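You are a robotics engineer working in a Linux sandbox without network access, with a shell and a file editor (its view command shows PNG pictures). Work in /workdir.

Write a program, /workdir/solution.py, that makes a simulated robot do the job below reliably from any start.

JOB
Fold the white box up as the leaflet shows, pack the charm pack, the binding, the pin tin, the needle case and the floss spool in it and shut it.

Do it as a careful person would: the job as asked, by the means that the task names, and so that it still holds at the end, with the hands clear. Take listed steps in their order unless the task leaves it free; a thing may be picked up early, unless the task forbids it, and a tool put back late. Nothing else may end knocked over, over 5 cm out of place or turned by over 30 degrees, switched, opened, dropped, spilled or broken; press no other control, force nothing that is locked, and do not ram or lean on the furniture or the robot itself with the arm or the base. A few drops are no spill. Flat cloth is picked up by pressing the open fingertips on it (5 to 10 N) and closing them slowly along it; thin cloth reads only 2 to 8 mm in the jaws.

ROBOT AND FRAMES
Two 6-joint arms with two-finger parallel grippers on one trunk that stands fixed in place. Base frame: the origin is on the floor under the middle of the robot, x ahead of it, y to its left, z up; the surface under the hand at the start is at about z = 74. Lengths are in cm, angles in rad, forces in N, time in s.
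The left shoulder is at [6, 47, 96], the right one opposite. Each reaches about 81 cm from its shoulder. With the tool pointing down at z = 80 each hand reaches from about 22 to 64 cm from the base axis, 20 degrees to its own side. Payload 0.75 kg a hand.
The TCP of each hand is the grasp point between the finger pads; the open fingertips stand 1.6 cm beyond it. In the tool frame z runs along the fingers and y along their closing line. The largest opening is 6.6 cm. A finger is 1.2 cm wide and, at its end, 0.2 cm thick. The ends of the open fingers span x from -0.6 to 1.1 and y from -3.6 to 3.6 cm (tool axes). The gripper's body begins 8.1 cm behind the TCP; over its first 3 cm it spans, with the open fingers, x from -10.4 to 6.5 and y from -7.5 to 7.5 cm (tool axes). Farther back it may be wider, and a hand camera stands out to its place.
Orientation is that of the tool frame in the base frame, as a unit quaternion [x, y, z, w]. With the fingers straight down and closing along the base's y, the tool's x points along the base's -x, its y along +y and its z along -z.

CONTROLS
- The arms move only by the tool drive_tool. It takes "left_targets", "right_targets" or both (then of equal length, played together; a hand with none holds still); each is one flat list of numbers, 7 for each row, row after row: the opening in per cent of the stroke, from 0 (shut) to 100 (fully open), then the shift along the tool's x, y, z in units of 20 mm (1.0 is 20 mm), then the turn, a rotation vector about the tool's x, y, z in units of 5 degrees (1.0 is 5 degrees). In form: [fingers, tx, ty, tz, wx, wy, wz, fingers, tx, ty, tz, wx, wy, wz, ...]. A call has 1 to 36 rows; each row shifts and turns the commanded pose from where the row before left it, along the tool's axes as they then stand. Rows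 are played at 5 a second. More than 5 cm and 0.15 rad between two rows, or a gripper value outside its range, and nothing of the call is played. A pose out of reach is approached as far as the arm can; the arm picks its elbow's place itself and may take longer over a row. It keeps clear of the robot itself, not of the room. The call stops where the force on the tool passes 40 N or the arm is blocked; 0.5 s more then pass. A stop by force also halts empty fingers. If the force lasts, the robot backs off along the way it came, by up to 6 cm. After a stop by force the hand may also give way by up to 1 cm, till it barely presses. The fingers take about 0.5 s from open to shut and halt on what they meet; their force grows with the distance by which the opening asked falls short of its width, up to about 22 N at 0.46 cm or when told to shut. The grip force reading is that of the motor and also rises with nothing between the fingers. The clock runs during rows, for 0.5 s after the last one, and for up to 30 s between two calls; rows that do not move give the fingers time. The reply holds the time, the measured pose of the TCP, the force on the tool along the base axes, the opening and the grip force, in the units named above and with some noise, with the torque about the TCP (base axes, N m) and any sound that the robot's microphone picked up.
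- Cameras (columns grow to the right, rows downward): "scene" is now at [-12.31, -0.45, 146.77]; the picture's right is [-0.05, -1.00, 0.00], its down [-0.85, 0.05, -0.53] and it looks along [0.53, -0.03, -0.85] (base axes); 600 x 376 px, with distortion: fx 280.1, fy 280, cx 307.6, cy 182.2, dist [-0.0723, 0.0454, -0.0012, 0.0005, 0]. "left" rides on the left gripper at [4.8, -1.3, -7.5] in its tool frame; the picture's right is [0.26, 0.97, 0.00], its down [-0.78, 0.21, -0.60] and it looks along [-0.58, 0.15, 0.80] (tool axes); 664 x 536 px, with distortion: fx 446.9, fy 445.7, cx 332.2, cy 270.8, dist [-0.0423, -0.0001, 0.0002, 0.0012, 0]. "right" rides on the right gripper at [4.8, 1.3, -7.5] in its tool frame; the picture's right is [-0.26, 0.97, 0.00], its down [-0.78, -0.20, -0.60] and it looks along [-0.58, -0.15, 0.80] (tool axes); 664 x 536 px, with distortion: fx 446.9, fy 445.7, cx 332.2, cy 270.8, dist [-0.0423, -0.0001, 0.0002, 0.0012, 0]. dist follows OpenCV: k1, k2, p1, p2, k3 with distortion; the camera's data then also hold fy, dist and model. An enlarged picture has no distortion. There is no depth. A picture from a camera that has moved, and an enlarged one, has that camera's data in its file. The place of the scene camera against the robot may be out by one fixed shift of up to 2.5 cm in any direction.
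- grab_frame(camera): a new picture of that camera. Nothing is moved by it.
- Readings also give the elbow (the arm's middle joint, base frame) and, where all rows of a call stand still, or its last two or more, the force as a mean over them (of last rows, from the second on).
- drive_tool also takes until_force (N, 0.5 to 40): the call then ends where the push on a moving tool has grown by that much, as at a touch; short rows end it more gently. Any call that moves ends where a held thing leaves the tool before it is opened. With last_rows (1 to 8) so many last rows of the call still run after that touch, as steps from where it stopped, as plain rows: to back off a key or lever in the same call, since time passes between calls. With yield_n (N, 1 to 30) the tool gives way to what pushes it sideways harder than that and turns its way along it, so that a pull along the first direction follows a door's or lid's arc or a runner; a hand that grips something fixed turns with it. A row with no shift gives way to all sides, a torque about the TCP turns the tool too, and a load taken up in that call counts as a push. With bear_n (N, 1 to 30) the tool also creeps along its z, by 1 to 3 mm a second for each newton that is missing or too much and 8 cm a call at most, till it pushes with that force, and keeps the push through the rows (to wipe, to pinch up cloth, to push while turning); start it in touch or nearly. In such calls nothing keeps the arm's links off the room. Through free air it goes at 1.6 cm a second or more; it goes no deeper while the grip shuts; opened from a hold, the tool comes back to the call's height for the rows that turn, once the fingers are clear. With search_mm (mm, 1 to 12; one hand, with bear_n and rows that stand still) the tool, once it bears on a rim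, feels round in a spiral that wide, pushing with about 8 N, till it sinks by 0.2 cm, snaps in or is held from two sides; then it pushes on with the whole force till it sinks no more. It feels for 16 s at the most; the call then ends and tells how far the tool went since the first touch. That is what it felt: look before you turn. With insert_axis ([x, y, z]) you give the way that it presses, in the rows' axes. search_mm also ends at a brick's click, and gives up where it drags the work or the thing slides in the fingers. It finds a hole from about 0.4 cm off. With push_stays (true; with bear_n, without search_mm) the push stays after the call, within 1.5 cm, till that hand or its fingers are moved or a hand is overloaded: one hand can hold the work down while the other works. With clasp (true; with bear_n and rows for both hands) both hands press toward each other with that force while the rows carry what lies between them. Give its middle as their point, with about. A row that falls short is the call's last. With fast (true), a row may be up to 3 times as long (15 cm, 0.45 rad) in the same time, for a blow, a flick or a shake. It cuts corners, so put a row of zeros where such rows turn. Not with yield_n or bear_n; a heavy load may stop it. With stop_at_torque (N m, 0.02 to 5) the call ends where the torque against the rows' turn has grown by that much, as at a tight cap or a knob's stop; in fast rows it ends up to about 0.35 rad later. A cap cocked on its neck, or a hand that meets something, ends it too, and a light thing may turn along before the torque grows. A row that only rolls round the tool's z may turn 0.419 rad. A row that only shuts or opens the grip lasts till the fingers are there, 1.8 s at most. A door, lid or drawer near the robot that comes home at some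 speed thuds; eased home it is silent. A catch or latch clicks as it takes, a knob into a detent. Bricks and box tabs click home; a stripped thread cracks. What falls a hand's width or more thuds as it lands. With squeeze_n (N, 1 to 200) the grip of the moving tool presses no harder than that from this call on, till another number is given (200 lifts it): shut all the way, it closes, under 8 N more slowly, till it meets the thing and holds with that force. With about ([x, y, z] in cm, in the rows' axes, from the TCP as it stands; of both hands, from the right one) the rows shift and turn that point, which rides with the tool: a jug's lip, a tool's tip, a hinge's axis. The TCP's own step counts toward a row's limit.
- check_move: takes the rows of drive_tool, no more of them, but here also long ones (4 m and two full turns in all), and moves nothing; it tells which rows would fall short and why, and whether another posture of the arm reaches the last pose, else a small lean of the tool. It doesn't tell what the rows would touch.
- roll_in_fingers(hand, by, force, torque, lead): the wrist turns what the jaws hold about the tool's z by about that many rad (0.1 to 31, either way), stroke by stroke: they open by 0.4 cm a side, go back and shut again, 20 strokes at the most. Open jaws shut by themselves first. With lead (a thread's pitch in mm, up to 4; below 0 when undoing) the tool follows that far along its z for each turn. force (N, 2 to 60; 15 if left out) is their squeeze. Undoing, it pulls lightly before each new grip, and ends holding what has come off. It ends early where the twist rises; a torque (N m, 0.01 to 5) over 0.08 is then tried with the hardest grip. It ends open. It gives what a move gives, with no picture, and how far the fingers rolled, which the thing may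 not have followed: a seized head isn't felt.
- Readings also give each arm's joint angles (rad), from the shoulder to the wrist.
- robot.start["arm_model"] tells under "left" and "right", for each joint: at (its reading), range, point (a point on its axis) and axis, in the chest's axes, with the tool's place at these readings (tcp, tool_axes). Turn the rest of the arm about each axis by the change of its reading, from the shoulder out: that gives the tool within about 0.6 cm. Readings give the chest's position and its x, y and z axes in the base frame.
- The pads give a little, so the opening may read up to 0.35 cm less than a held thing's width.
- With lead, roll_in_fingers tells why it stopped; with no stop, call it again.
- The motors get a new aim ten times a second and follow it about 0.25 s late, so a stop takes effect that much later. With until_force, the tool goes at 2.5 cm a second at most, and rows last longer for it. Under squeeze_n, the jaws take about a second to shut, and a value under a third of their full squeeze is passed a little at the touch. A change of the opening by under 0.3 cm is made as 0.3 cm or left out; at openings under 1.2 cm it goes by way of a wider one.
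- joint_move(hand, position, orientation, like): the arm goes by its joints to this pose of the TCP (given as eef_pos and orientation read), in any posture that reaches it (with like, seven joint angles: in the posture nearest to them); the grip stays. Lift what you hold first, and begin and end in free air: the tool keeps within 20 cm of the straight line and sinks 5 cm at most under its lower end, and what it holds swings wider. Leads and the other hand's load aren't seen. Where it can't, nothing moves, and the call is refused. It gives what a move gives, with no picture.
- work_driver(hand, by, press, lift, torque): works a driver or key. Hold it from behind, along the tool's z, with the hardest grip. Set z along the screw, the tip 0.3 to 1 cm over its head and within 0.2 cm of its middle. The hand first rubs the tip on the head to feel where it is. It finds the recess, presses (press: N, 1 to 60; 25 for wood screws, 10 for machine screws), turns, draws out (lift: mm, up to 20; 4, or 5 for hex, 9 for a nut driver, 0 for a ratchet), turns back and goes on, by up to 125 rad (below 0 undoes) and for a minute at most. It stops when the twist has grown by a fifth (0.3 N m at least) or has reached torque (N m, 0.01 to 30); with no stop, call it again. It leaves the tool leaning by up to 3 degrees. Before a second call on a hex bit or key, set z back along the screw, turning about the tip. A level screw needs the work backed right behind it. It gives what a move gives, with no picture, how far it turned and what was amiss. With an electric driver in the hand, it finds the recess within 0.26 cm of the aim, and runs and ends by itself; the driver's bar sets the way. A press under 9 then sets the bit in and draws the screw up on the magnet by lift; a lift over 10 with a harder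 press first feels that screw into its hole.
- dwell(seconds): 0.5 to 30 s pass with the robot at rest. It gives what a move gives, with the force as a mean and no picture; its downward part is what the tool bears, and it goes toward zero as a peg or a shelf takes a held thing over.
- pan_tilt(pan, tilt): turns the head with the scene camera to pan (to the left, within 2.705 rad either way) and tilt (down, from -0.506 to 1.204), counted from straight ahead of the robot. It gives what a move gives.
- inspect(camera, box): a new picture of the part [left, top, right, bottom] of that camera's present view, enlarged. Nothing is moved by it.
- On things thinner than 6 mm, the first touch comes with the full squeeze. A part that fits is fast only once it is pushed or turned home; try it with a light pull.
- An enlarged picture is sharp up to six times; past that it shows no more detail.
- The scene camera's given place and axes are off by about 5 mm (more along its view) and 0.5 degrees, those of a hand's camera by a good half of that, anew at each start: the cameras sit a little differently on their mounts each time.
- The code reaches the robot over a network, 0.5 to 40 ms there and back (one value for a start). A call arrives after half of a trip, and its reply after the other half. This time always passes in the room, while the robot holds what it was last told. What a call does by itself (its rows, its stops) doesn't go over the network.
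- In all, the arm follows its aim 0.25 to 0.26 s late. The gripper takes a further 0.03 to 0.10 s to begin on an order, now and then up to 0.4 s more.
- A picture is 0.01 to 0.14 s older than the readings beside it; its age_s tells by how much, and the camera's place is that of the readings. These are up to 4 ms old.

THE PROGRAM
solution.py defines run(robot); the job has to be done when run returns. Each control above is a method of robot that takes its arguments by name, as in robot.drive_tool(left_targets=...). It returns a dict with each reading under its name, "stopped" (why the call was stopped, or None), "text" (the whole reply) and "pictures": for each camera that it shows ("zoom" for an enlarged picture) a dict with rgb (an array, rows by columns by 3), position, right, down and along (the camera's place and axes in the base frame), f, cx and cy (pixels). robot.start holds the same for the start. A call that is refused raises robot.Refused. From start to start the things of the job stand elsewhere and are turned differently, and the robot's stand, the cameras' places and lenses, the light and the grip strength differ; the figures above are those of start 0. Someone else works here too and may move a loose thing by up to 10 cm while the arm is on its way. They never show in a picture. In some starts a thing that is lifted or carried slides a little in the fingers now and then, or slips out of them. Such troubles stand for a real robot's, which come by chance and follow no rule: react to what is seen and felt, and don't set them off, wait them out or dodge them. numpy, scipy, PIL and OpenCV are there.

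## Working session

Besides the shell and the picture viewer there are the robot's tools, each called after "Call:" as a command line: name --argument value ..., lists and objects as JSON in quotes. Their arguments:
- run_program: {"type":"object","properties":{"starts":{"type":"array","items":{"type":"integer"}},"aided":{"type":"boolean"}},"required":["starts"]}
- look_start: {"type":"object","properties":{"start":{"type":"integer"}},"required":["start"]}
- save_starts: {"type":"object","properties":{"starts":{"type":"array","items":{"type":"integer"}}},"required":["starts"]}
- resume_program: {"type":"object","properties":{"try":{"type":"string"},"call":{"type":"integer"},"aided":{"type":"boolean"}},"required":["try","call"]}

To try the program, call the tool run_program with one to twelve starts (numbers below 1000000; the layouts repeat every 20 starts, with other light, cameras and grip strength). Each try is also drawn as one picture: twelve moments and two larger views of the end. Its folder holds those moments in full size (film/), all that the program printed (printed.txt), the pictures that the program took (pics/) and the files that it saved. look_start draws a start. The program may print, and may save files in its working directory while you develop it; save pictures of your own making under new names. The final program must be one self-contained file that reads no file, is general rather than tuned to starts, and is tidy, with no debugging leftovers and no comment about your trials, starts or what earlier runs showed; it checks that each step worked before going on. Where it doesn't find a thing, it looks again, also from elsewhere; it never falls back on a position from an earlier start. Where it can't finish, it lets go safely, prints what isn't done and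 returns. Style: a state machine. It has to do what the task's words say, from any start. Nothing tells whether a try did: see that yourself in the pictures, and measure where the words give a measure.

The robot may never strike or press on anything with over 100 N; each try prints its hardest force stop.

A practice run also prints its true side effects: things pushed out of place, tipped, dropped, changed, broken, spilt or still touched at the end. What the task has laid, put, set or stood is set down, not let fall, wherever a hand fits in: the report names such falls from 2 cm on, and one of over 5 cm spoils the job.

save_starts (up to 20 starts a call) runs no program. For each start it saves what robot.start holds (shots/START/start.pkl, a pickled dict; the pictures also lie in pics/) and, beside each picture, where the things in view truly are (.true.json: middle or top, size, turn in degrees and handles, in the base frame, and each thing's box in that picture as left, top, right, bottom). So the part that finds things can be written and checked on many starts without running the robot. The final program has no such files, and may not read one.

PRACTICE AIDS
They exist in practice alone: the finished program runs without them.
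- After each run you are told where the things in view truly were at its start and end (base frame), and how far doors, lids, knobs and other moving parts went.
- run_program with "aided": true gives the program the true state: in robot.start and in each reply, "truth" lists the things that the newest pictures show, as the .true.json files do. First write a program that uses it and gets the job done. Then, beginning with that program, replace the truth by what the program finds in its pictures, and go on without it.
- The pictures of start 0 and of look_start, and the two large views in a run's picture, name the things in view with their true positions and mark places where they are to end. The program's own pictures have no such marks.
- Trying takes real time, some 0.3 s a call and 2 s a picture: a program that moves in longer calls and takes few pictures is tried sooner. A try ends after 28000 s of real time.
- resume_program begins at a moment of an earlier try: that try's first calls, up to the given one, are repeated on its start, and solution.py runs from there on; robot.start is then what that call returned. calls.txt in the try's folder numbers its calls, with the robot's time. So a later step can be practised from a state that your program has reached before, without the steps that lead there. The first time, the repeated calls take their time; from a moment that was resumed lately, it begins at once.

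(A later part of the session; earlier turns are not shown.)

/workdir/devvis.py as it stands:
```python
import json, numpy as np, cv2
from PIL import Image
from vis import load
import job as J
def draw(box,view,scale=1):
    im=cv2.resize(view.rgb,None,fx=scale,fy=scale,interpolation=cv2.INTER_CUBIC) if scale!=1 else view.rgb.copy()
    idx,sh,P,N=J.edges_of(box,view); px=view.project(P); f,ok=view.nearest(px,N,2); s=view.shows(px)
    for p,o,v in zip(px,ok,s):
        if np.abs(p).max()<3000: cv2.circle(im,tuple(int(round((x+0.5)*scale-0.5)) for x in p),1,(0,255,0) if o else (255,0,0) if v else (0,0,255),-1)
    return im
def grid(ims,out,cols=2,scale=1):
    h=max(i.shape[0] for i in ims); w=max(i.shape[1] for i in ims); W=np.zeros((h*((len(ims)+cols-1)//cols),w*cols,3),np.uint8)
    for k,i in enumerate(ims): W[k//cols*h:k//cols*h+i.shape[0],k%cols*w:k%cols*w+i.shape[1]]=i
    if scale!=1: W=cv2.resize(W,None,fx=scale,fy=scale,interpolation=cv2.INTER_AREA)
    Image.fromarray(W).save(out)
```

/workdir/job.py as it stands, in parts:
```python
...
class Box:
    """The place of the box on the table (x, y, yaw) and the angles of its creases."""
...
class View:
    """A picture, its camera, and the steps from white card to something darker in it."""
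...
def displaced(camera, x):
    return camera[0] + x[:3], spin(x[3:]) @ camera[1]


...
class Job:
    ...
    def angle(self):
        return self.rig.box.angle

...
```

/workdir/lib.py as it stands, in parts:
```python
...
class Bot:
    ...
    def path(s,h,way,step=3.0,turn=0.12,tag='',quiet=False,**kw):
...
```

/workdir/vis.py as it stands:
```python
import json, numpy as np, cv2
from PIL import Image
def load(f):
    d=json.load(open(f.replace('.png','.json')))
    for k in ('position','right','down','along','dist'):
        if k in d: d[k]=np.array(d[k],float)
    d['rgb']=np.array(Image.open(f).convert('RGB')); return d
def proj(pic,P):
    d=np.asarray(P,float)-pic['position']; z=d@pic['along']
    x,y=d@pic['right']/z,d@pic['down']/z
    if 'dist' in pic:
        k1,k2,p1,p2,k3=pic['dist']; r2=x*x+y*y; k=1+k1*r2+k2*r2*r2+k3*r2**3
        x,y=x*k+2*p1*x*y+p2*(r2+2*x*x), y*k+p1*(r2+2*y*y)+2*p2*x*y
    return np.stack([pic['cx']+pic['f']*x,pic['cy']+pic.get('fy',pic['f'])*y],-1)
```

Call:
run_program --starts '[1,3,8]' --aided true

```text
start 1: the program ran to its end; ended at 618 s after 423 calls; force stops 1, the hardest at 40 N; side effects: none; picture: runs/061_start1/film.png
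truly, at the start (base frame, cm): white box middle [42.2, 22.7, 74.1], turned -7.0 degrees; charm pack middle [52.3, -8.2, 75.7], turned -91.0 degrees; white box inside top [42.3, 22.9, 74.3], turned -7.0 degrees; binding middle [46.7, -15.3, 75.9], turned -95.0 degrees; pin tin middle [42.4, -6.9, 75.7], turned -95.0 degrees; needle case middle [33.3, -7.7, 75.6], turned -101.0 degrees; floss spool middle [37.2, -15.0, 76.0], turned -95.0 degrees; kit box parts board middle [43.0, -11.0, 74.4], turned -95.0 degrees; white box left front ear middle [29.3, 11.9, 74.1], turned to -0.0 degrees (shut 90.0, open 0.0); white box left side middle [30.8, 24.1, 74.1], turned to 0.0 degrees (shut 90.0, open 0.0); white box front wall middle [40.8, 10.7, 74.1], turned to -0.0 degrees (shut 90.0, open 0.0); white box wall top middle [40.5, 8.0, 74.1], turned to -0.0 degrees (shut 90.0, open 0.0); white box inner wall middle [40.2, 5.3, 74.1], turned to 0.0 degrees (shut 90.0, open 0.0); white box left back ear middle [32.2, 36.0, 74.1], turned to 0.0 degrees (shut 90.0, open 0.0); white box right front ear middle [52.3, 9.2, 74.1], turned to -0.0 degrees (shut 90.0, open 0.0); white box right side middle [53.7, 21.3, 74.1], turned to 0.0 degrees (shut 90.0, open 0.0)
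truly, at the end (base frame, cm): white box middle [39.0, 21.7, 74.1], turned -1.0 degrees; charm pack middle [52.3, -8.2, 75.7], turned -91.0 degrees; white box inside top [39.0, 21.9, 74.3], turned -1.0 degrees; binding middle [46.7, -15.3, 75.9], turned -95.0 degrees; pin tin middle [42.4, -6.9, 75.7], turned -95.0 degrees; needle case middle [33.3, -7.7, 75.6], turned -101.0 degrees; floss spool middle [37.2, -15.0, 76.0], turned -95.0 degrees; white box left back ear middle [28.4, 33.3, 76.6], turned to -40.8 degrees (shut 90.0, open 0.0); white box left side middle [29.9, 21.9, 76.6], turned to 90.6 degrees (shut 90.0, open 0.0); white box back wall middle [39.3, 33.8, 74.2], turned to 0.1 degrees (shut 90.0, open 0.0); white box right back ear middle [50.1, 33.5, 75.9], turned to 0.5 degrees (shut 90.0, open 0.0); white box lid middle [39.6, 45.3, 74.2], turned to -0.1 degrees (shut 90.0, open 0.0); kit box parts board middle [43.0, -11.0, 74.4], turned -95.0 degrees; white box right side middle [49.8, 21.4, 75.9], turned to 44.7 degrees (shut 90.0, open 0.0); white box left lid wing middle [29.0, 45.9, 74.2], turned to 0.3 degrees (shut 90.0, open 0.0); white box right lid wing middle [50.1, 45.4, 74.2], turned to 0.1 degrees (shut 90.0, open 0.0)
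truly, parts that move: white box left front ear turns from 90 (shut) to 0 (open) degrees: -0 at the start, -75.5 to 0.5 on the way, -40.4 at the end; white box left side turns from 90 (shut) to 0 (open) degrees: 0 at the start, 0 to 161.6 on the way, 90.6 at the end; white box front wall turns from 90 (shut) to 0 (open) degrees: -0 at the start, -0 to 0.5 on the way, 0.3 at the end; white box wall top turns from 90 (shut) to 0 (open) degrees: -0 at the start, -0.1 to -0 on the way, -0.1 at the end; white box inner wall turns from 90 (shut) to 0 (open) degrees: 0 at the start, 0 to 0 on the way, -0 at the end; white box left back ear turns from 90 (shut) to 0 (open) degrees: 0 at the start, -76 to 0.7 on the way, -40.8 at the end; white box right front ear turns from 90 (shut) to 0 (open) degrees: -0 at the start, -0 to 0.4 on the way, 0.3 at the end; white box right side turns from 90 (shut) to 0 (open) degrees: 0 at the start, 0 to 88.3 on the way, 44.7 at the end
FAILED Trouble('could not fold the right side')
fold_sides 423 [39.  21.7 -1.3] LF=-40 Ls=91 LB=-41 Rs=45

start 3: the program ran to its end; ended at 795 s after 546 calls; force stops 1, the hardest at 40 N; side effects: none; picture: runs/061_start3/film.png
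truly, at the start (base frame, cm): white box middle [41.9, 22.9, 74.1], turned 24.0 degrees; charm pack middle [52.8, -8.3, 75.7], turned -83.0 degrees; white box inside top [41.8, 23.0, 74.3], turned 24.0 degrees; binding middle [48.2, -16.0, 75.9], turned -87.0 degrees; pin tin middle [42.8, -8.3, 75.7], turned -87.0 degrees; needle case middle [33.9, -10.2, 75.6], turned -93.0 degrees; floss spool middle [38.7, -17.0, 76.0], turned -87.0 degrees; white box left side middle [31.3, 18.3, 74.1], turned to 0.0 degrees (shut 90.0, open 0.0); kit box parts board middle [44.0, -12.2, 74.4], turned -87.0 degrees; white box front wall middle [46.7, 11.8, 74.1], turned to -0.0 degrees (shut 90.0, open 0.0); white box left front ear middle [36.2, 7.1, 74.1], turned to -0.0 degrees (shut 90.0, open 0.0); white box left back ear middle [26.5, 29.3, 74.1], turned to 0.0 degrees (shut 90.0, open 0.0); white box back wall middle [37.1, 34.0, 74.1], turned to -0.0 degrees (shut 90.0, open 0.0); white box wall top middle [47.8, 9.3, 74.1], turned to -0.0 degrees (shut 90.0, open 0.0); white box right side middle [52.5, 27.5, 74.1], turned to 0.0 degrees (shut 90.0, open 0.0); white box inner wall middle [48.9, 6.8, 74.1], turned to 0.0 degrees (shut 90.0, open 0.0)
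truly, at the end (base frame, cm): white box middle [38.5, 20.8, 74.1], turned 2.0 degrees; charm pack middle [52.8, -8.3, 75.7], turned -83.0 degrees; white box inside top [38.5, 20.9, 74.3], turned 2.0 degrees; binding middle [48.2, -16.0, 75.9], turned -87.0 degrees; pin tin middle [42.8, -8.3, 75.7], turned -87.0 degrees; needle case middle [33.9, -10.2, 75.6], turned -93.0 degrees; floss spool middle [38.7, -17.0, 76.0], turned -87.0 degrees; white box left back ear middle [27.0, 31.5, 76.6], turned to -45.0 degrees (shut 90.0, open 0.0); white box back wall middle [38.0, 32.8, 74.2], turned to 0.0 degrees (shut 90.0, open 0.0); white box left side middle [29.4, 20.4, 76.6], turned to 90.4 degrees (shut 90.0, open 0.0); white box right back ear middle [48.8, 33.2, 75.9], turned to 0.7 degrees (shut 90.0, open 0.0); white box lid middle [37.5, 44.4, 74.2], turned to -0.0 degrees (shut 90.0, open 0.0); white box right side middle [49.3, 21.2, 75.9], turned to 45.8 degrees (shut 90.0, open 0.0); kit box parts board middle [44.0, -12.2, 74.4], turned -87.0 degrees; white box left lid wing middle [27.0, 44.3, 74.2], turned to 0.4 degrees (shut 90.0, open 0.0); white box right lid wing middle [48.1, 45.1, 74.2], turned to 0.2 degrees (shut 90.0, open 0.0)
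truly, parts that move: white box left side turns from 90 (shut) to 0 (open) degrees: 0 at the start, 0 to 163 on the way, 90.4 at the end; white box front wall turns from 90 (shut) to 0 (open) degrees: -0 at the start, -0 to 0.5 on the way, 0.3 at the end; white box left front ear turns from 90 (shut) to 0 (open) degrees: -0 at the start, -78.8 to 0.4 on the way, -44.9 at the end; white box left back ear turns from 90 (shut) to 0 (open) degrees: 0 at the start, -78.8 to 0.3 on the way, -45 at the end; white box back wall turns from 90 (shut) to 0 (open) degrees: -0 at the start, -0.2 to 1.3 on the way, 0 at the end; white box wall top turns from 90 (shut) to 0 (open) degrees: -0 at the start, -0.2 to -0 on the way, -0.1 at the end; white box right side turns from 90 (shut) to 0 (open) degrees: 0 at the start, 0 to 87 on the way, 45.8 at the end; white box inner wall turns from 90 (shut) to 0 (open) degrees: 0 at the start, 0 to 0 on the way, -0 at the end
FAILED Trouble('could not fold the right side')
fold_sides 546 [38.5 20.8  2.2] Ls=90 LF=-45 LB=-45 Rs=46

start 8: the program ran to its end; ended at 502 s after 334 calls; force stops 0; side effects: none; picture: runs/061_start8/film.png
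truly, at the start (base frame, cm): white box middle [45.5, 19.2, 74.1], turned -12.0 degrees; charm pack middle [51.7, -8.6, 75.7], turned -84.0 degrees; white box inside top [45.5, 19.4, 74.3], turned -12.0 degrees; binding middle [46.9, -16.3, 75.9], turned -88.0 degrees; pin tin middle [41.6, -8.5, 75.7], turned -88.0 degrees; needle case middle [32.7, -10.3, 75.6], turned -94.0 degrees; floss spool middle [37.4, -17.1, 76.0], turned -88.0 degrees; white box left front ear middle [31.6, 9.7, 74.1], turned to -0.0 degrees (shut 90.0, open 0.0); white box left side middle [34.2, 21.7, 74.1], turned to 0.0 degrees (shut 90.0, open 0.0); white box front wall middle [42.9, 7.4, 74.1], turned to -0.0 degrees (shut 90.0, open 0.0); white box wall top middle [42.3, 4.8, 74.1], turned to -0.0 degrees (shut 90.0, open 0.0); kit box parts board middle [42.8, -12.4, 74.4], turned -88.0 degrees; white box inner wall middle [41.8, 2.1, 74.1], turned to 0.0 degrees (shut 90.0, open 0.0); white box left back ear middle [36.8, 33.4, 74.1], turned to 0.0 degrees (shut 90.0, open 0.0); white box back wall middle [48.1, 31.0, 74.1], turned to -0.0 degrees (shut 90.0, open 0.0); white box right front ear middle [54.2, 4.8, 74.1], turned to -0.0 degrees (shut 90.0, open 0.0)
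truly, at the end (base frame, cm): white box middle [38.2, 21.1, 74.1], turned -1.0 degrees; charm pack middle [51.7, -8.6, 75.7], turned -84.0 degrees; white box inside top [38.2, 21.3, 74.3], turned -1.0 degrees; binding middle [46.9, -16.3, 75.9], turned -88.0 degrees; pin tin middle [41.6, -8.5, 75.7], turned -88.0 degrees; needle case middle [32.7, -10.3, 75.6], turned -94.0 degrees; floss spool middle [37.4, -17.1, 76.0], turned -88.0 degrees; white box left back ear middle [28.1, 33.1, 76.5], turned to -24.1 degrees (shut 90.0, open 0.0); white box back wall middle [38.4, 33.2, 74.1], turned to 0.0 degrees (shut 90.0, open 0.0); white box left side middle [29.0, 21.3, 76.6], turned to 89.8 degrees (shut 90.0, open 0.0); kit box parts board middle [42.8, -12.4, 74.4], turned -88.0 degrees; white box lid middle [38.6, 44.7, 74.1], turned to -0.0 degrees (shut 90.0, open 0.0); white box right back ear middle [49.9, 32.9, 74.2], turned to 0.5 degrees (shut 90.0, open 0.0); white box left lid wing middle [28.1, 45.3, 74.2], turned to 0.3 degrees (shut 90.0, open 0.0); white box right side middle [49.7, 20.9, 74.2], turned to 0.2 degrees (shut 90.0, open 0.0); white box right lid wing middle [49.2, 44.8, 74.2], turned to 0.1 degrees (shut 90.0, open 0.0)
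truly, parts that move: white box left front ear turns from 90 (shut) to 0 (open) degrees: -0 at the start, -45 to -0 on the way, -23.6 at the end; white box left side turns from 90 (shut) to 0 (open) degrees: 0 at the start, 0 to 152.2 on the way, 89.8 at the end; white box front wall turns from 90 (shut) to 0 (open) degrees: -0 at the start, -0 to 0.6 on the way, 0.5 at the end; white box wall top turns from 90 (shut) to 0 (open) degrees: -0 at the start, -0.1 to -0 on the way, -0.1 at the end; white box inner wall turns from 90 (shut) to 0 (open) degrees: 0 at the start, 0 to 0 on the way, -0 at the end; white box left back ear turns from 90 (shut) to 0 (open) degrees: 0 at the start, -45.5 to 0.1 on the way, -24.1 at the end; white box back wall turns from 90 (shut) to 0 (open) degrees: -0 at the start, -0.1 to 0.4 on the way, 0 at the end; white box right front ear turns from 90 (shut) to 0 (open) degrees: -0 at the start, -0 to 0.5 on the way, 0.5 at the end
FAILED Trouble('could not fold the right side')
fold_sides 334 [38.2 21.1 -1.3] LF=-24 Ls=90 LB=-24
```

```bash
cd /workdir && python3 show.py 061
```

```text
##### 061_start1
find_blank: @0 E0.1,0.4,-0.2
fold_sides: @34 !46F E0.2,-0.4,-0.3 @50 E0.2,-0.4,-0.2 @66 Ls16(-1)^42 E0.2,-0.4,-0.3 @82 Ls30(+0)^67 E0.2,-0.4,-0.2 @96 Ls70(-1)^135 E0.2,-0.4,-0.0 @113 [bent 152 first 145 radius 2.7] Ls85(-1)^141 E0.2,-0.4,-0.2 @141 [bent 156 first 146 radius 3.1] LB-13(+0) LF-13(-1) Ls88(-1)^148 E0.2,-0.5,-0.2 @168 [bent 162 first 146 radius 3.2] LB-27(+1) LF-26(-1) Ls91(-1)^153 E0.2,-0.5,-0.2 @194 mv E0.2,-0.4,-0.0 E0.3,-0.4,0.0 @217 mv E0.3,-0.4,-0.1 [bent 163 first 149 radius 3.2] LB-41(+2)^-29 LF-40(-2)^-29 Ls95(-2)^161 E0.3,-0.4,-0.1 @253 mv Ls90(-2) E0.3,-0.4,0.0 E0.3,-0.3,-0.1 @273 E0.3,-0.4,0.0 @286 Rs3(-3) E0.3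,-0.3,0.0 @300 !311H E0.3,-0.3,0.0 @316 mv E0.4,-0.4,0.0 E0.3,-0.4,0.1 @337 Rs18(-4)^49 E0.3,-0.3,0.1 @350 Rs28(-6)^60 E0.3,-0.4,-0.0 @365 mv E0.3,-0.4,0.1 Rs39(-12)^81 E0.4,-0.4,0.1 @384 Rs42(-15)^86 E0.4,-0.4,0.1 @397 E0.3,-0.4,0.0 @409 E0.3,-0.4,-0.1 @423
job.Trouble: could not fold the right side
##### 061_start3
find_blank: @0 E-0.5,0.6,0.1
fold_sides: @34 E0.4,0.2,0.6 @48 Ls15(-1)^41 E0.4,0.3,0.5 @62 Ls30(-1)^66 E0.5,0.2,0.8 @77 Ls41(-1)^86 E0.4,0.3,0.9 @90 Ls70(-1)^139 E0.4,0.3,0.8 @108 [bent 165 first 143 radius 2.7] Ls80(-2)^141 E0.4,0.3,0.8 @134 mv E0.4,0.2,0.7 !154F [bent 156 first 144 radius 3.0] LB-12(-1)^0 LF-13(+0)^0 Ls88(-2)^148 E0.4,0.3,0.8 @169 [bent 162 first 145 radius 3.2] LB-39(-1)^-18 LF-39(+0)^-18 Ls95(-2)^160 E0.5,0.3,0.7 @196 mv Ls89(-1) E0.5,0.2,0.5 E0.6,0.2,1.0 @220 mv E0.6,0.3,1.1 [bent 163 first 151 radius 3.3] Ls95(-3)^159 E0.5,0.3,1.0 @255 mv Ls90(-3) E0.5,0.2,0.8 E0.6,0.2,1.0 @279 mv E0.6,0.3,0.6 [bent 165 first 152 radius 3.2] LB-45(+0) LF-45(+0) Ls97(-3)^162 E0.5,0.2,0.6 @315 mv Ls90(-2) E0.5,0.2,0.5 !333H Rs3(-3) E0.6,0.2,0.9 @338 mv E0.6,0.3,0.9 [bent 165 first 152 radius 3.2] Ls98(-3)^162 E0.6,0.3,0.5 @372 mv Ls89(-2) E0.6,0.2,0.9 E0.5,0.2,0.7 @395 mv E0.6,0.3,0.9 [bent 165 first 153 radius 3.3] Ls98(-3)^162 E0.6,0.3,0.8 @430 mv Ls91(-3) E0.6,0.3,0.8 Rs17(-4)^47 E0.6,0.2,0.6 @451 Rs30(-8)^66 E0.6,0.2,0.8 @464 Rs37(-13)^79 E0.6,0.2,0.9 @478 Rs40(-15)^85 E0.6,0.2,1.0 @491 Rs43(-17)^86 E0.6,0.2,1.1 @503 E0.7,0.2,0.8 @516 E0.6,0.2,0.8 @531 E0.6,0.2,1.0 @546
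job.Trouble: could not fold the right side
##### 061_start8
find_blank: @0 E-2.3,-0.6,0.5
fold_sides: @34 Ls19(-1)^46 E-0.6,0.2,0.6 @49 Ls33(+0)^73 E-0.6,0.1,0.6 @62 !75H Ls68(+0)^124 E-0.6,0.2,0.7 @80 [bent 152 first 147 radius 2.6] LB-13(+0) LF-13(-1) Ls88(-1)^147 E-0.5,0.2,0.8 @106 mv E-0.5,0.0,0.5 E-0.4,0.0,0.8 @127 mv E-0.4,0.1,1.1 [bent 156 first 147 radius 3.1] LB-25(+2) LF-24(-2) Ls91(-2)^152 E-0.4,0.1,0.8 @162 mv E-0.4,0.0,0.9 E-0.5,0.1,0.9 @182 E-0.4,0.0,0.9 @195 E-0.4,0.1,0.8 @208 E-0.4,0.1,0.9 @221 E-0.4,0.0,1.0 @236 mv E-0.4,0.1,0.7 E-0.5,0.0,0.9 @258 E-0.3,0.0,1.0 @271 E-0.4,0.1,1.1 @286 E-0.3,0.0,1.0 @302 mv E-0.4,0.1,0.7 E-0.4,0.0,0.9 @321 E-0.5,0.1,1.0 @334
job.Trouble: could not fold the right side
```

```bash
cd /workdir && python3 show.py 061_start8 34 48; python3 show.py 061_start8 182 207; python3 show.py 061_start1 34 80 | grep -v "let_go\|lift_off"
cat > replay.py <<'E'
"""Offline replay of looks."""
from devvis import *
import pickle, glob, os, sys
np.set_printoptions(precision=2,suppress=True,linewidth=200)
def looks(run):
    for d in sorted(glob.glob(f'/workdir/runs/{run}*')):
        for L in pickle.load(open(d+'/looks.pkl','rb')):
            f=f"{d}/pics/{L['n']:03d}_zoom.png"
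            if os.path.exists(f): L['f']=f; yield L
def view(L):
    v=J.View(load(L['f'])); v.eye,v.axes=J.displaced((v.eye,v.axes),L['err']); return v
E
cat > t.py <<'E'
from replay import *
ims=[]
for L in looks('061_start3'):
    if L['n'] in (491,):
        v=view(L); b=J.Box(*L['seen']); ims.append(draw(b,v,2)[:, 300:])
        b.angle['right side']=L['ang']['right side']; ims.append(draw(b,v,2)[:,300:]); print(L['args'],L['before'][1]['right side'])
grid([i[:420] for i in ims],'v/m.png',1)
E
python3 t.py
```

```text
##### 061_start8
[34] align_scene inspect | 
== fold_sides @34
[35] set_down l p=[-11.3 0.5 6.8] e=[0.1 0.5 -0.6] F=[-1 1 2] w=6.61 g=0 | 
[36] set_down l p=[-11.4 -0.2 1.3] e=[-0. -0.2 0.3] F=[2 1 3] w=6.61 g=0 | 
[37] set_down l p=[-11.4 0. 0.9] e=[-0. 0. -0.1] F=[-3 0 4] w=6.61 g=0 | 
[38] set_down l p=[-11.5 0.1 0.1] e=[-0.1 0.1 0.5] F=[-8 4 25] w=6.61 g=0 | 
[39] set_down l p=[-11.5 0.1 0.1] e=[-0.1 -0. 0.] F=[9 -5 6] w=6.58 g=0 | 
[40] set_down l p=[-11.6 0.1 0.1] e=[-0.2 0. 0.1] F=[7 -4 7] w=6.61 g=0 | 
[41] set_down l p=[-11.6 0.1 0.1] e=[-0.2 0. 0.1] F=[7 -5 8] w=6.61 g=0 | 
[42] set_down l p=[-11.4 0.2 0.1] e=[-0.4 0.1 0.1] F=[-5 3 20] w=5.65 g=6 | box[45.2 19.4 -12.6] 
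[43] roll_edge l p=[-11.5 0.2 0.1] e=[-0.5 0.1 0.2] F=[3 -3 20] w=5.48 g=0 | 
[44] roll_edge l p=[-10.2 0.2 1.8] e=[0. 0.1 -0.2] F=[-20 4 31] w=4.76 g=9 | box[45.9 18.8 -14.7] Ls=46 
[45] let_go l p=[-10.6 0.2 2.1] e=[0.3 0.1 -0.] F=[4 -4 12] w=6.44 g=0 | box[46.3 18.7 -14.3] Ls=19 
[46] let_go l p=[-11.5 0.1 0.5] e=[0. 0. 0.1] F=[7 -2 -4] w=6.61 g=0 | box[46.1 18.8 -14.3] 
[47] lift_off l p=[-11.6 0.2 7.5] e=[-0.1 0.1 -0.] F=[-1 1 -4] w=6.61 g=0 | 
##### 061_start8
 LOOK 0.4s place=[38.9 21.5 -1.9] err=[-0.45 0.1 0.88] LB=-23(+2) LF=-26(-2) Ls=88(-2) Rs=-2(-3)
== fold_sides @182
[183] set_down l p=[11.3 0.1 7.1] e=[-0.1 0.1 -0.2] F=[-11 7 1] w=6.55 g=0 | 
[184] set_down l p=[11.3 -0. 1.2] e=[-0.1 -0. 0.1] F=[-1 0 3] w=6.55 g=0 | 
[185] set_down l p=[11.3 0.1 0.1] e=[-0.1 0.1 0.5] F=[-15 7 21] w=6.35 g=0 | 
[186] set_down l p=[11.3 0.1 0.1] e=[-0.1 0. -0.] F=[0 -2 14] w=6.41 g=0 | 
[187] set_down l p=[11.3 0.1 0.] e=[-0.1 0. -0.] F=[-1 -2 16] w=6.44 g=0 | 
[188] set_down l p=[11.1 0.1 0.1] e=[0.2 0. -0.] F=[6 -4 15] w=5.74 g=7 | 
[189] roll_edge l p=[11.3 0.1 0.1] e=[0.3 -0. 0.1] F=[-13 5 23] w=5.42 g=0 | 
[190] roll_edge l p=[10. 0.3 1.7] e=[-0.1 0.2 -0.3] F=[4 -1 19] w=4.35 g=0 | box[38.9 21.4 -1.4] 
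[191] let_go l p=[11. 0.3 2.3] e=[0.2 0.2 0.1] F=[-4 3 8] w=6.5 g=0 | 
[192] let_go l p=[11.6 0.1 0.4] e=[0.2 0. 0.] F=[-9 4 3] w=6.61 g=0 | 
[193] lift_off l p=[11.8 0.1 7.2] e=[0.2 0. -0.3] F=[0 0 -5] w=6.61 g=0 | 
 LOOK 0.5s place=[38.4 21.4 -0.4] err=[-0.36 0.02 0.87] LB=-22(+2) LF=-26(-2) Ls=88(-2) Rs=-3(-3)
== fold_sides @195
[196] set_down l p=[11.2 0. 7.1] e=[-0.2 0. -0.2] F=[-10 7 0] w=6.61 g=0 | 
[197] set_down l p=[11.4 -0.1 1.1] e=[-0. -0.1 0.1] F=[2 -1 3] w=6.61 g=0 | 
[198] set_down l p=[11.5 -0.1 0.1] e=[0.1 -0.1 0.5] F=[-3 -2 18] w=6.44 g=0 | 
[199] set_down l p=[11.5 -0. 0.1] e=[-0. 0. 0.] F=[-10 3 12] w=6.47 g=0 | 
[200] set_down l p=[11.5 -0. 0.1] e=[-0. 0. 0.] F=[-14 5 16] w=6.47 g=0 | 
[201] set_down l p=[11.2 -0. 0.1] e=[0.1 0. -0.] F=[0 0 17] w=5.45 g=8 | 
[202] roll_edge l p=[11.4 -0. 0.1] e=[0.4 0.1 0.1] F=[-10 5 25] w=5.13 g=0 | 
[203] roll_edge l p=[10.1 0.2 1.6] e=[-0. 0.3 -0.3] F=[7 -1 18] w=4.09 g=0 | box[38.3 21.3 0.8] 
[204] let_go l p=[11.1 0.2 2.2] e=[0.2 0.3 0.1] F=[-4 4 10] w=6.5 g=0 | 
[205] let_go l p=[11.8 0. 0.4] e=[0.2 0.1 0.] F=[-10 6 5] w=6.61 g=0 | 
[206] lift_off l p=[11.6 0.2 7.] e=[-0.1 0.2 -0.5] F=[0 0 -4] w=6.61 g=0 | 
##### 061_start1
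[34] align_scene inspect | 
== fold_sides @34
[35] set_down l p=[-10.8 0.4 6.9] e=[0.6 0.4 -0.4] F=[2 0 2] w=6.6 g=0 | 
[36] set_down l p=[-11.4 0.2 1.2] e=[0. 0.2 0.2] F=[2 0 3] w=6.6 g=0 | 
[37] set_down l p=[-11.5 0. 0.8] e=[-0.1 0. -0.3] F=[-1 3 3] w=6.6 g=0 | 
[38] set_down l p=[-11.3 -0.2 1.3] e=[0.1 -0.2 0.3] F=[-1 0 -6] w=6.6 g=0 | 
[39] set_down l p=[-11.2 -0.3 0.1] e=[0.2 -0.3 0.6] F=[-6 3 22] w=6.6 g=0 | 
[40] set_down l p=[-11.3 -0.2 0.1] e=[-0.2 0.1 -0.1] F=[-1 2 6] w=6.6 g=0 | 
[41] set_down l p=[-11.3 -0.2 0.1] e=[-0.2 0.1 -0.1] F=[-1 2 7] w=6.6 g=0 | 
[42] set_down l p=[-11.3 -0.2 0.1] e=[-0.2 0.1 -0.1] F=[0 2 7] w=6.6 g=0 | 
[43] set_down l p=[-11.1 -0.2 0.1] e=[-0.3 0.1 -0.1] F=[-6 2 22] w=5.96 g=7 | box[42. 22.7 -6.9] 
[44] roll_edge l p=[-11.3 -0.2 0.2] e=[-0.5 0.1 0.1] F=[3 -2 22] w=5.66 g=0 | 
[45] roll_edge l p=[-10.3 -0.3 1.7] e=[-0.3 0. -0.5] F=[-19 2 30] w=4.21 g=0 | box[42.6 22.5 -7.5] 
 LOOK 0.5s place=[43.5 22. -7.2] err=[0.21 -0.42 -0.29] Ls=1(+0)
== fold_sides @50
[51] set_down l p=[-11.6 0.4 7.4] e=[-0.2 0.4 0.1] F=[1 1 2] w=6.55 g=0 | 
[52] set_down l p=[-11.4 0.1 1.2] e=[-0. 0.1 0.2] F=[1 1 3] w=6.55 g=0 | 
[53] set_down l p=[-11.5 0. 0.8] e=[-0.1 0. -0.2] F=[-5 5 3] w=6.55 g=0 | 
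[54] set_down l p=[-11.3 -0.1 1.] e=[0.1 -0.1 -0.] F=[5 -2 -4] w=6.55 g=0 | 
[55] set_down l p=[-11.3 -0. 0.1] e=[0.1 -0. 0.6] F=[-2 3 22] w=6.55 g=0 | 
[56] set_down l p=[-11.5 0.1 0.1] e=[-0.2 0.1 -0.] F=[-1 1 4] w=6.6 g=0 | 
[57] set_down l p=[-11.5 0.1 0.1] e=[-0.2 0.1 -0.] F=[1 1 9] w=6.6 g=1 | 
[58] set_down l p=[-11.5 0.1 0.1] e=[-0.2 0.1 -0.] F=[2 1 9] w=6.6 g=1 | 
[59] set_down l p=[-11.2 0.1 0.1] e=[-0.3 0.1 -0.] F=[-7 5 21] w=5.75 g=7 | 
[60] roll_edge l p=[-11.4 0. 0.2] e=[-0.4 0.1 0.1] F=[3 -1 21] w=5.45 g=0 | 
[61] roll_edge l p=[-10.4 -0. 1.6] e=[-0.3 -0. -0.5] F=[-18 3 30] w=4.03 g=0 | box[43.6 22. -8.1] 
 LOOK 0.4s place=[44.5 21.6 -7.8] err=[0.22 -0.43 -0.25] Ls=1(+0)
== fold_sides @66
[67] set_down l p=[-11.3 0.3 7.] e=[0.1 0.3 -0.3] F=[1 0 2] w=6.6 g=0 | 
[68] set_down l p=[-11.6 -0. 1.1] e=[-0.2 -0. 0.1] F=[2 -1 2] w=6.6 g=0 | 
[69] set_down l p=[-11.2 -0.1 1.] e=[0.2 -0.1 -0.] F=[-5 4 2] w=6.6 g=0 | 
[70] set_down l p=[-11.6 0. 0.9] e=[-0.2 0. -0.1] F=[4 -3 -4] w=6.6 g=0 | 
[71] set_down l p=[-11.6 0.1 0.1] e=[-0.2 0.1 0.6] F=[-8 6 28] w=6.6 g=0 | 
[72] set_down l p=[-11.6 0.1 0.1] e=[-0.1 0. 0.] F=[7 -5 6] w=6.53 g=0 | 
[73] set_down l p=[-11.6 0.1 0.1] e=[-0.1 0. 0.] F=[6 -1 8] w=6.51 g=0 | 
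[74] set_down l p=[-11.6 0.1 0.1] e=[-0.1 0. 0.] F=[6 -2 7] w=6.51 g=0 | 
[75] set_down l p=[-11.3 0.2 0.1] e=[-0.3 0. 0.] F=[-7 4 22] w=5.54 g=7 | box[44.2 22. -7.6] 
[76] roll_edge l p=[-11.4 0.1 0.2] e=[-0.4 0. 0.2] F=[2 -1 21] w=5.29 g=1 | 
[77] roll_edge l p=[-10.1 0. 1.7] e=[0.1 -0.1 -0.3] F=[-19 3 29] w=4.53 g=6 | box[45.2 21.4 -9.8] Ls=42 Traceback (most recent call last):
  File "/workdir/t.py", line 7, in <module>
    grid([i[:420] for i in ims],'v/m.png',1)
    ~~~~^^^^^^^^^^^^^^^^^^^^^^^^^^^^^^^^^^^^
  File "/workdir/devvis.py", line 12, in grid
    h=max(i.shape[0] for i in ims); w=max(i.shape[1] for i in ims); W=np.zeros((h*((len(ims)+cols-1)//cols),w*cols,3),np.uint8)
ValueError: max() iterable argument is empty
```

View /workdir/v/m.png

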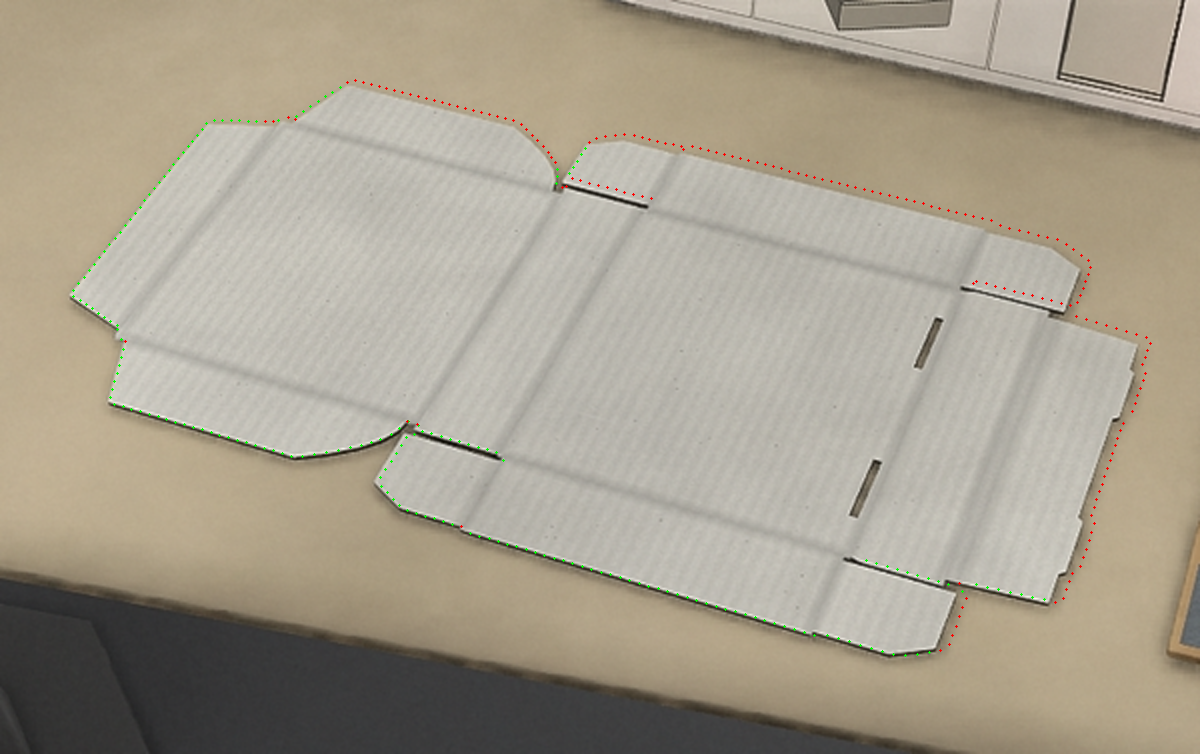

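```bash
cd /workdir; ls; wc -l src/*.py
```

```text
__pycache__
build.py
design.py
dev.py
devvis.py
fake.py
fits4.pkl
flat.py
fold.py
geo.py
job.py
kin.py
lib.py
lib2.py
lib3.py
mont.py
pics
replay.py
runs
sag.py
short.py
shots
show.py
solution.py
src
start0
t.py
t2.py
t_fr.py
t_fr2.py
trk.pkl
trk.py
trk2.py
v
vis.py
  176 src/a_base.py
  188 src/b_sight.py
  217 src/c_arm.py
  119 src/d_rig.py
  285 src/e_fold.py
  141 src/g_job.py
 1126 total
```

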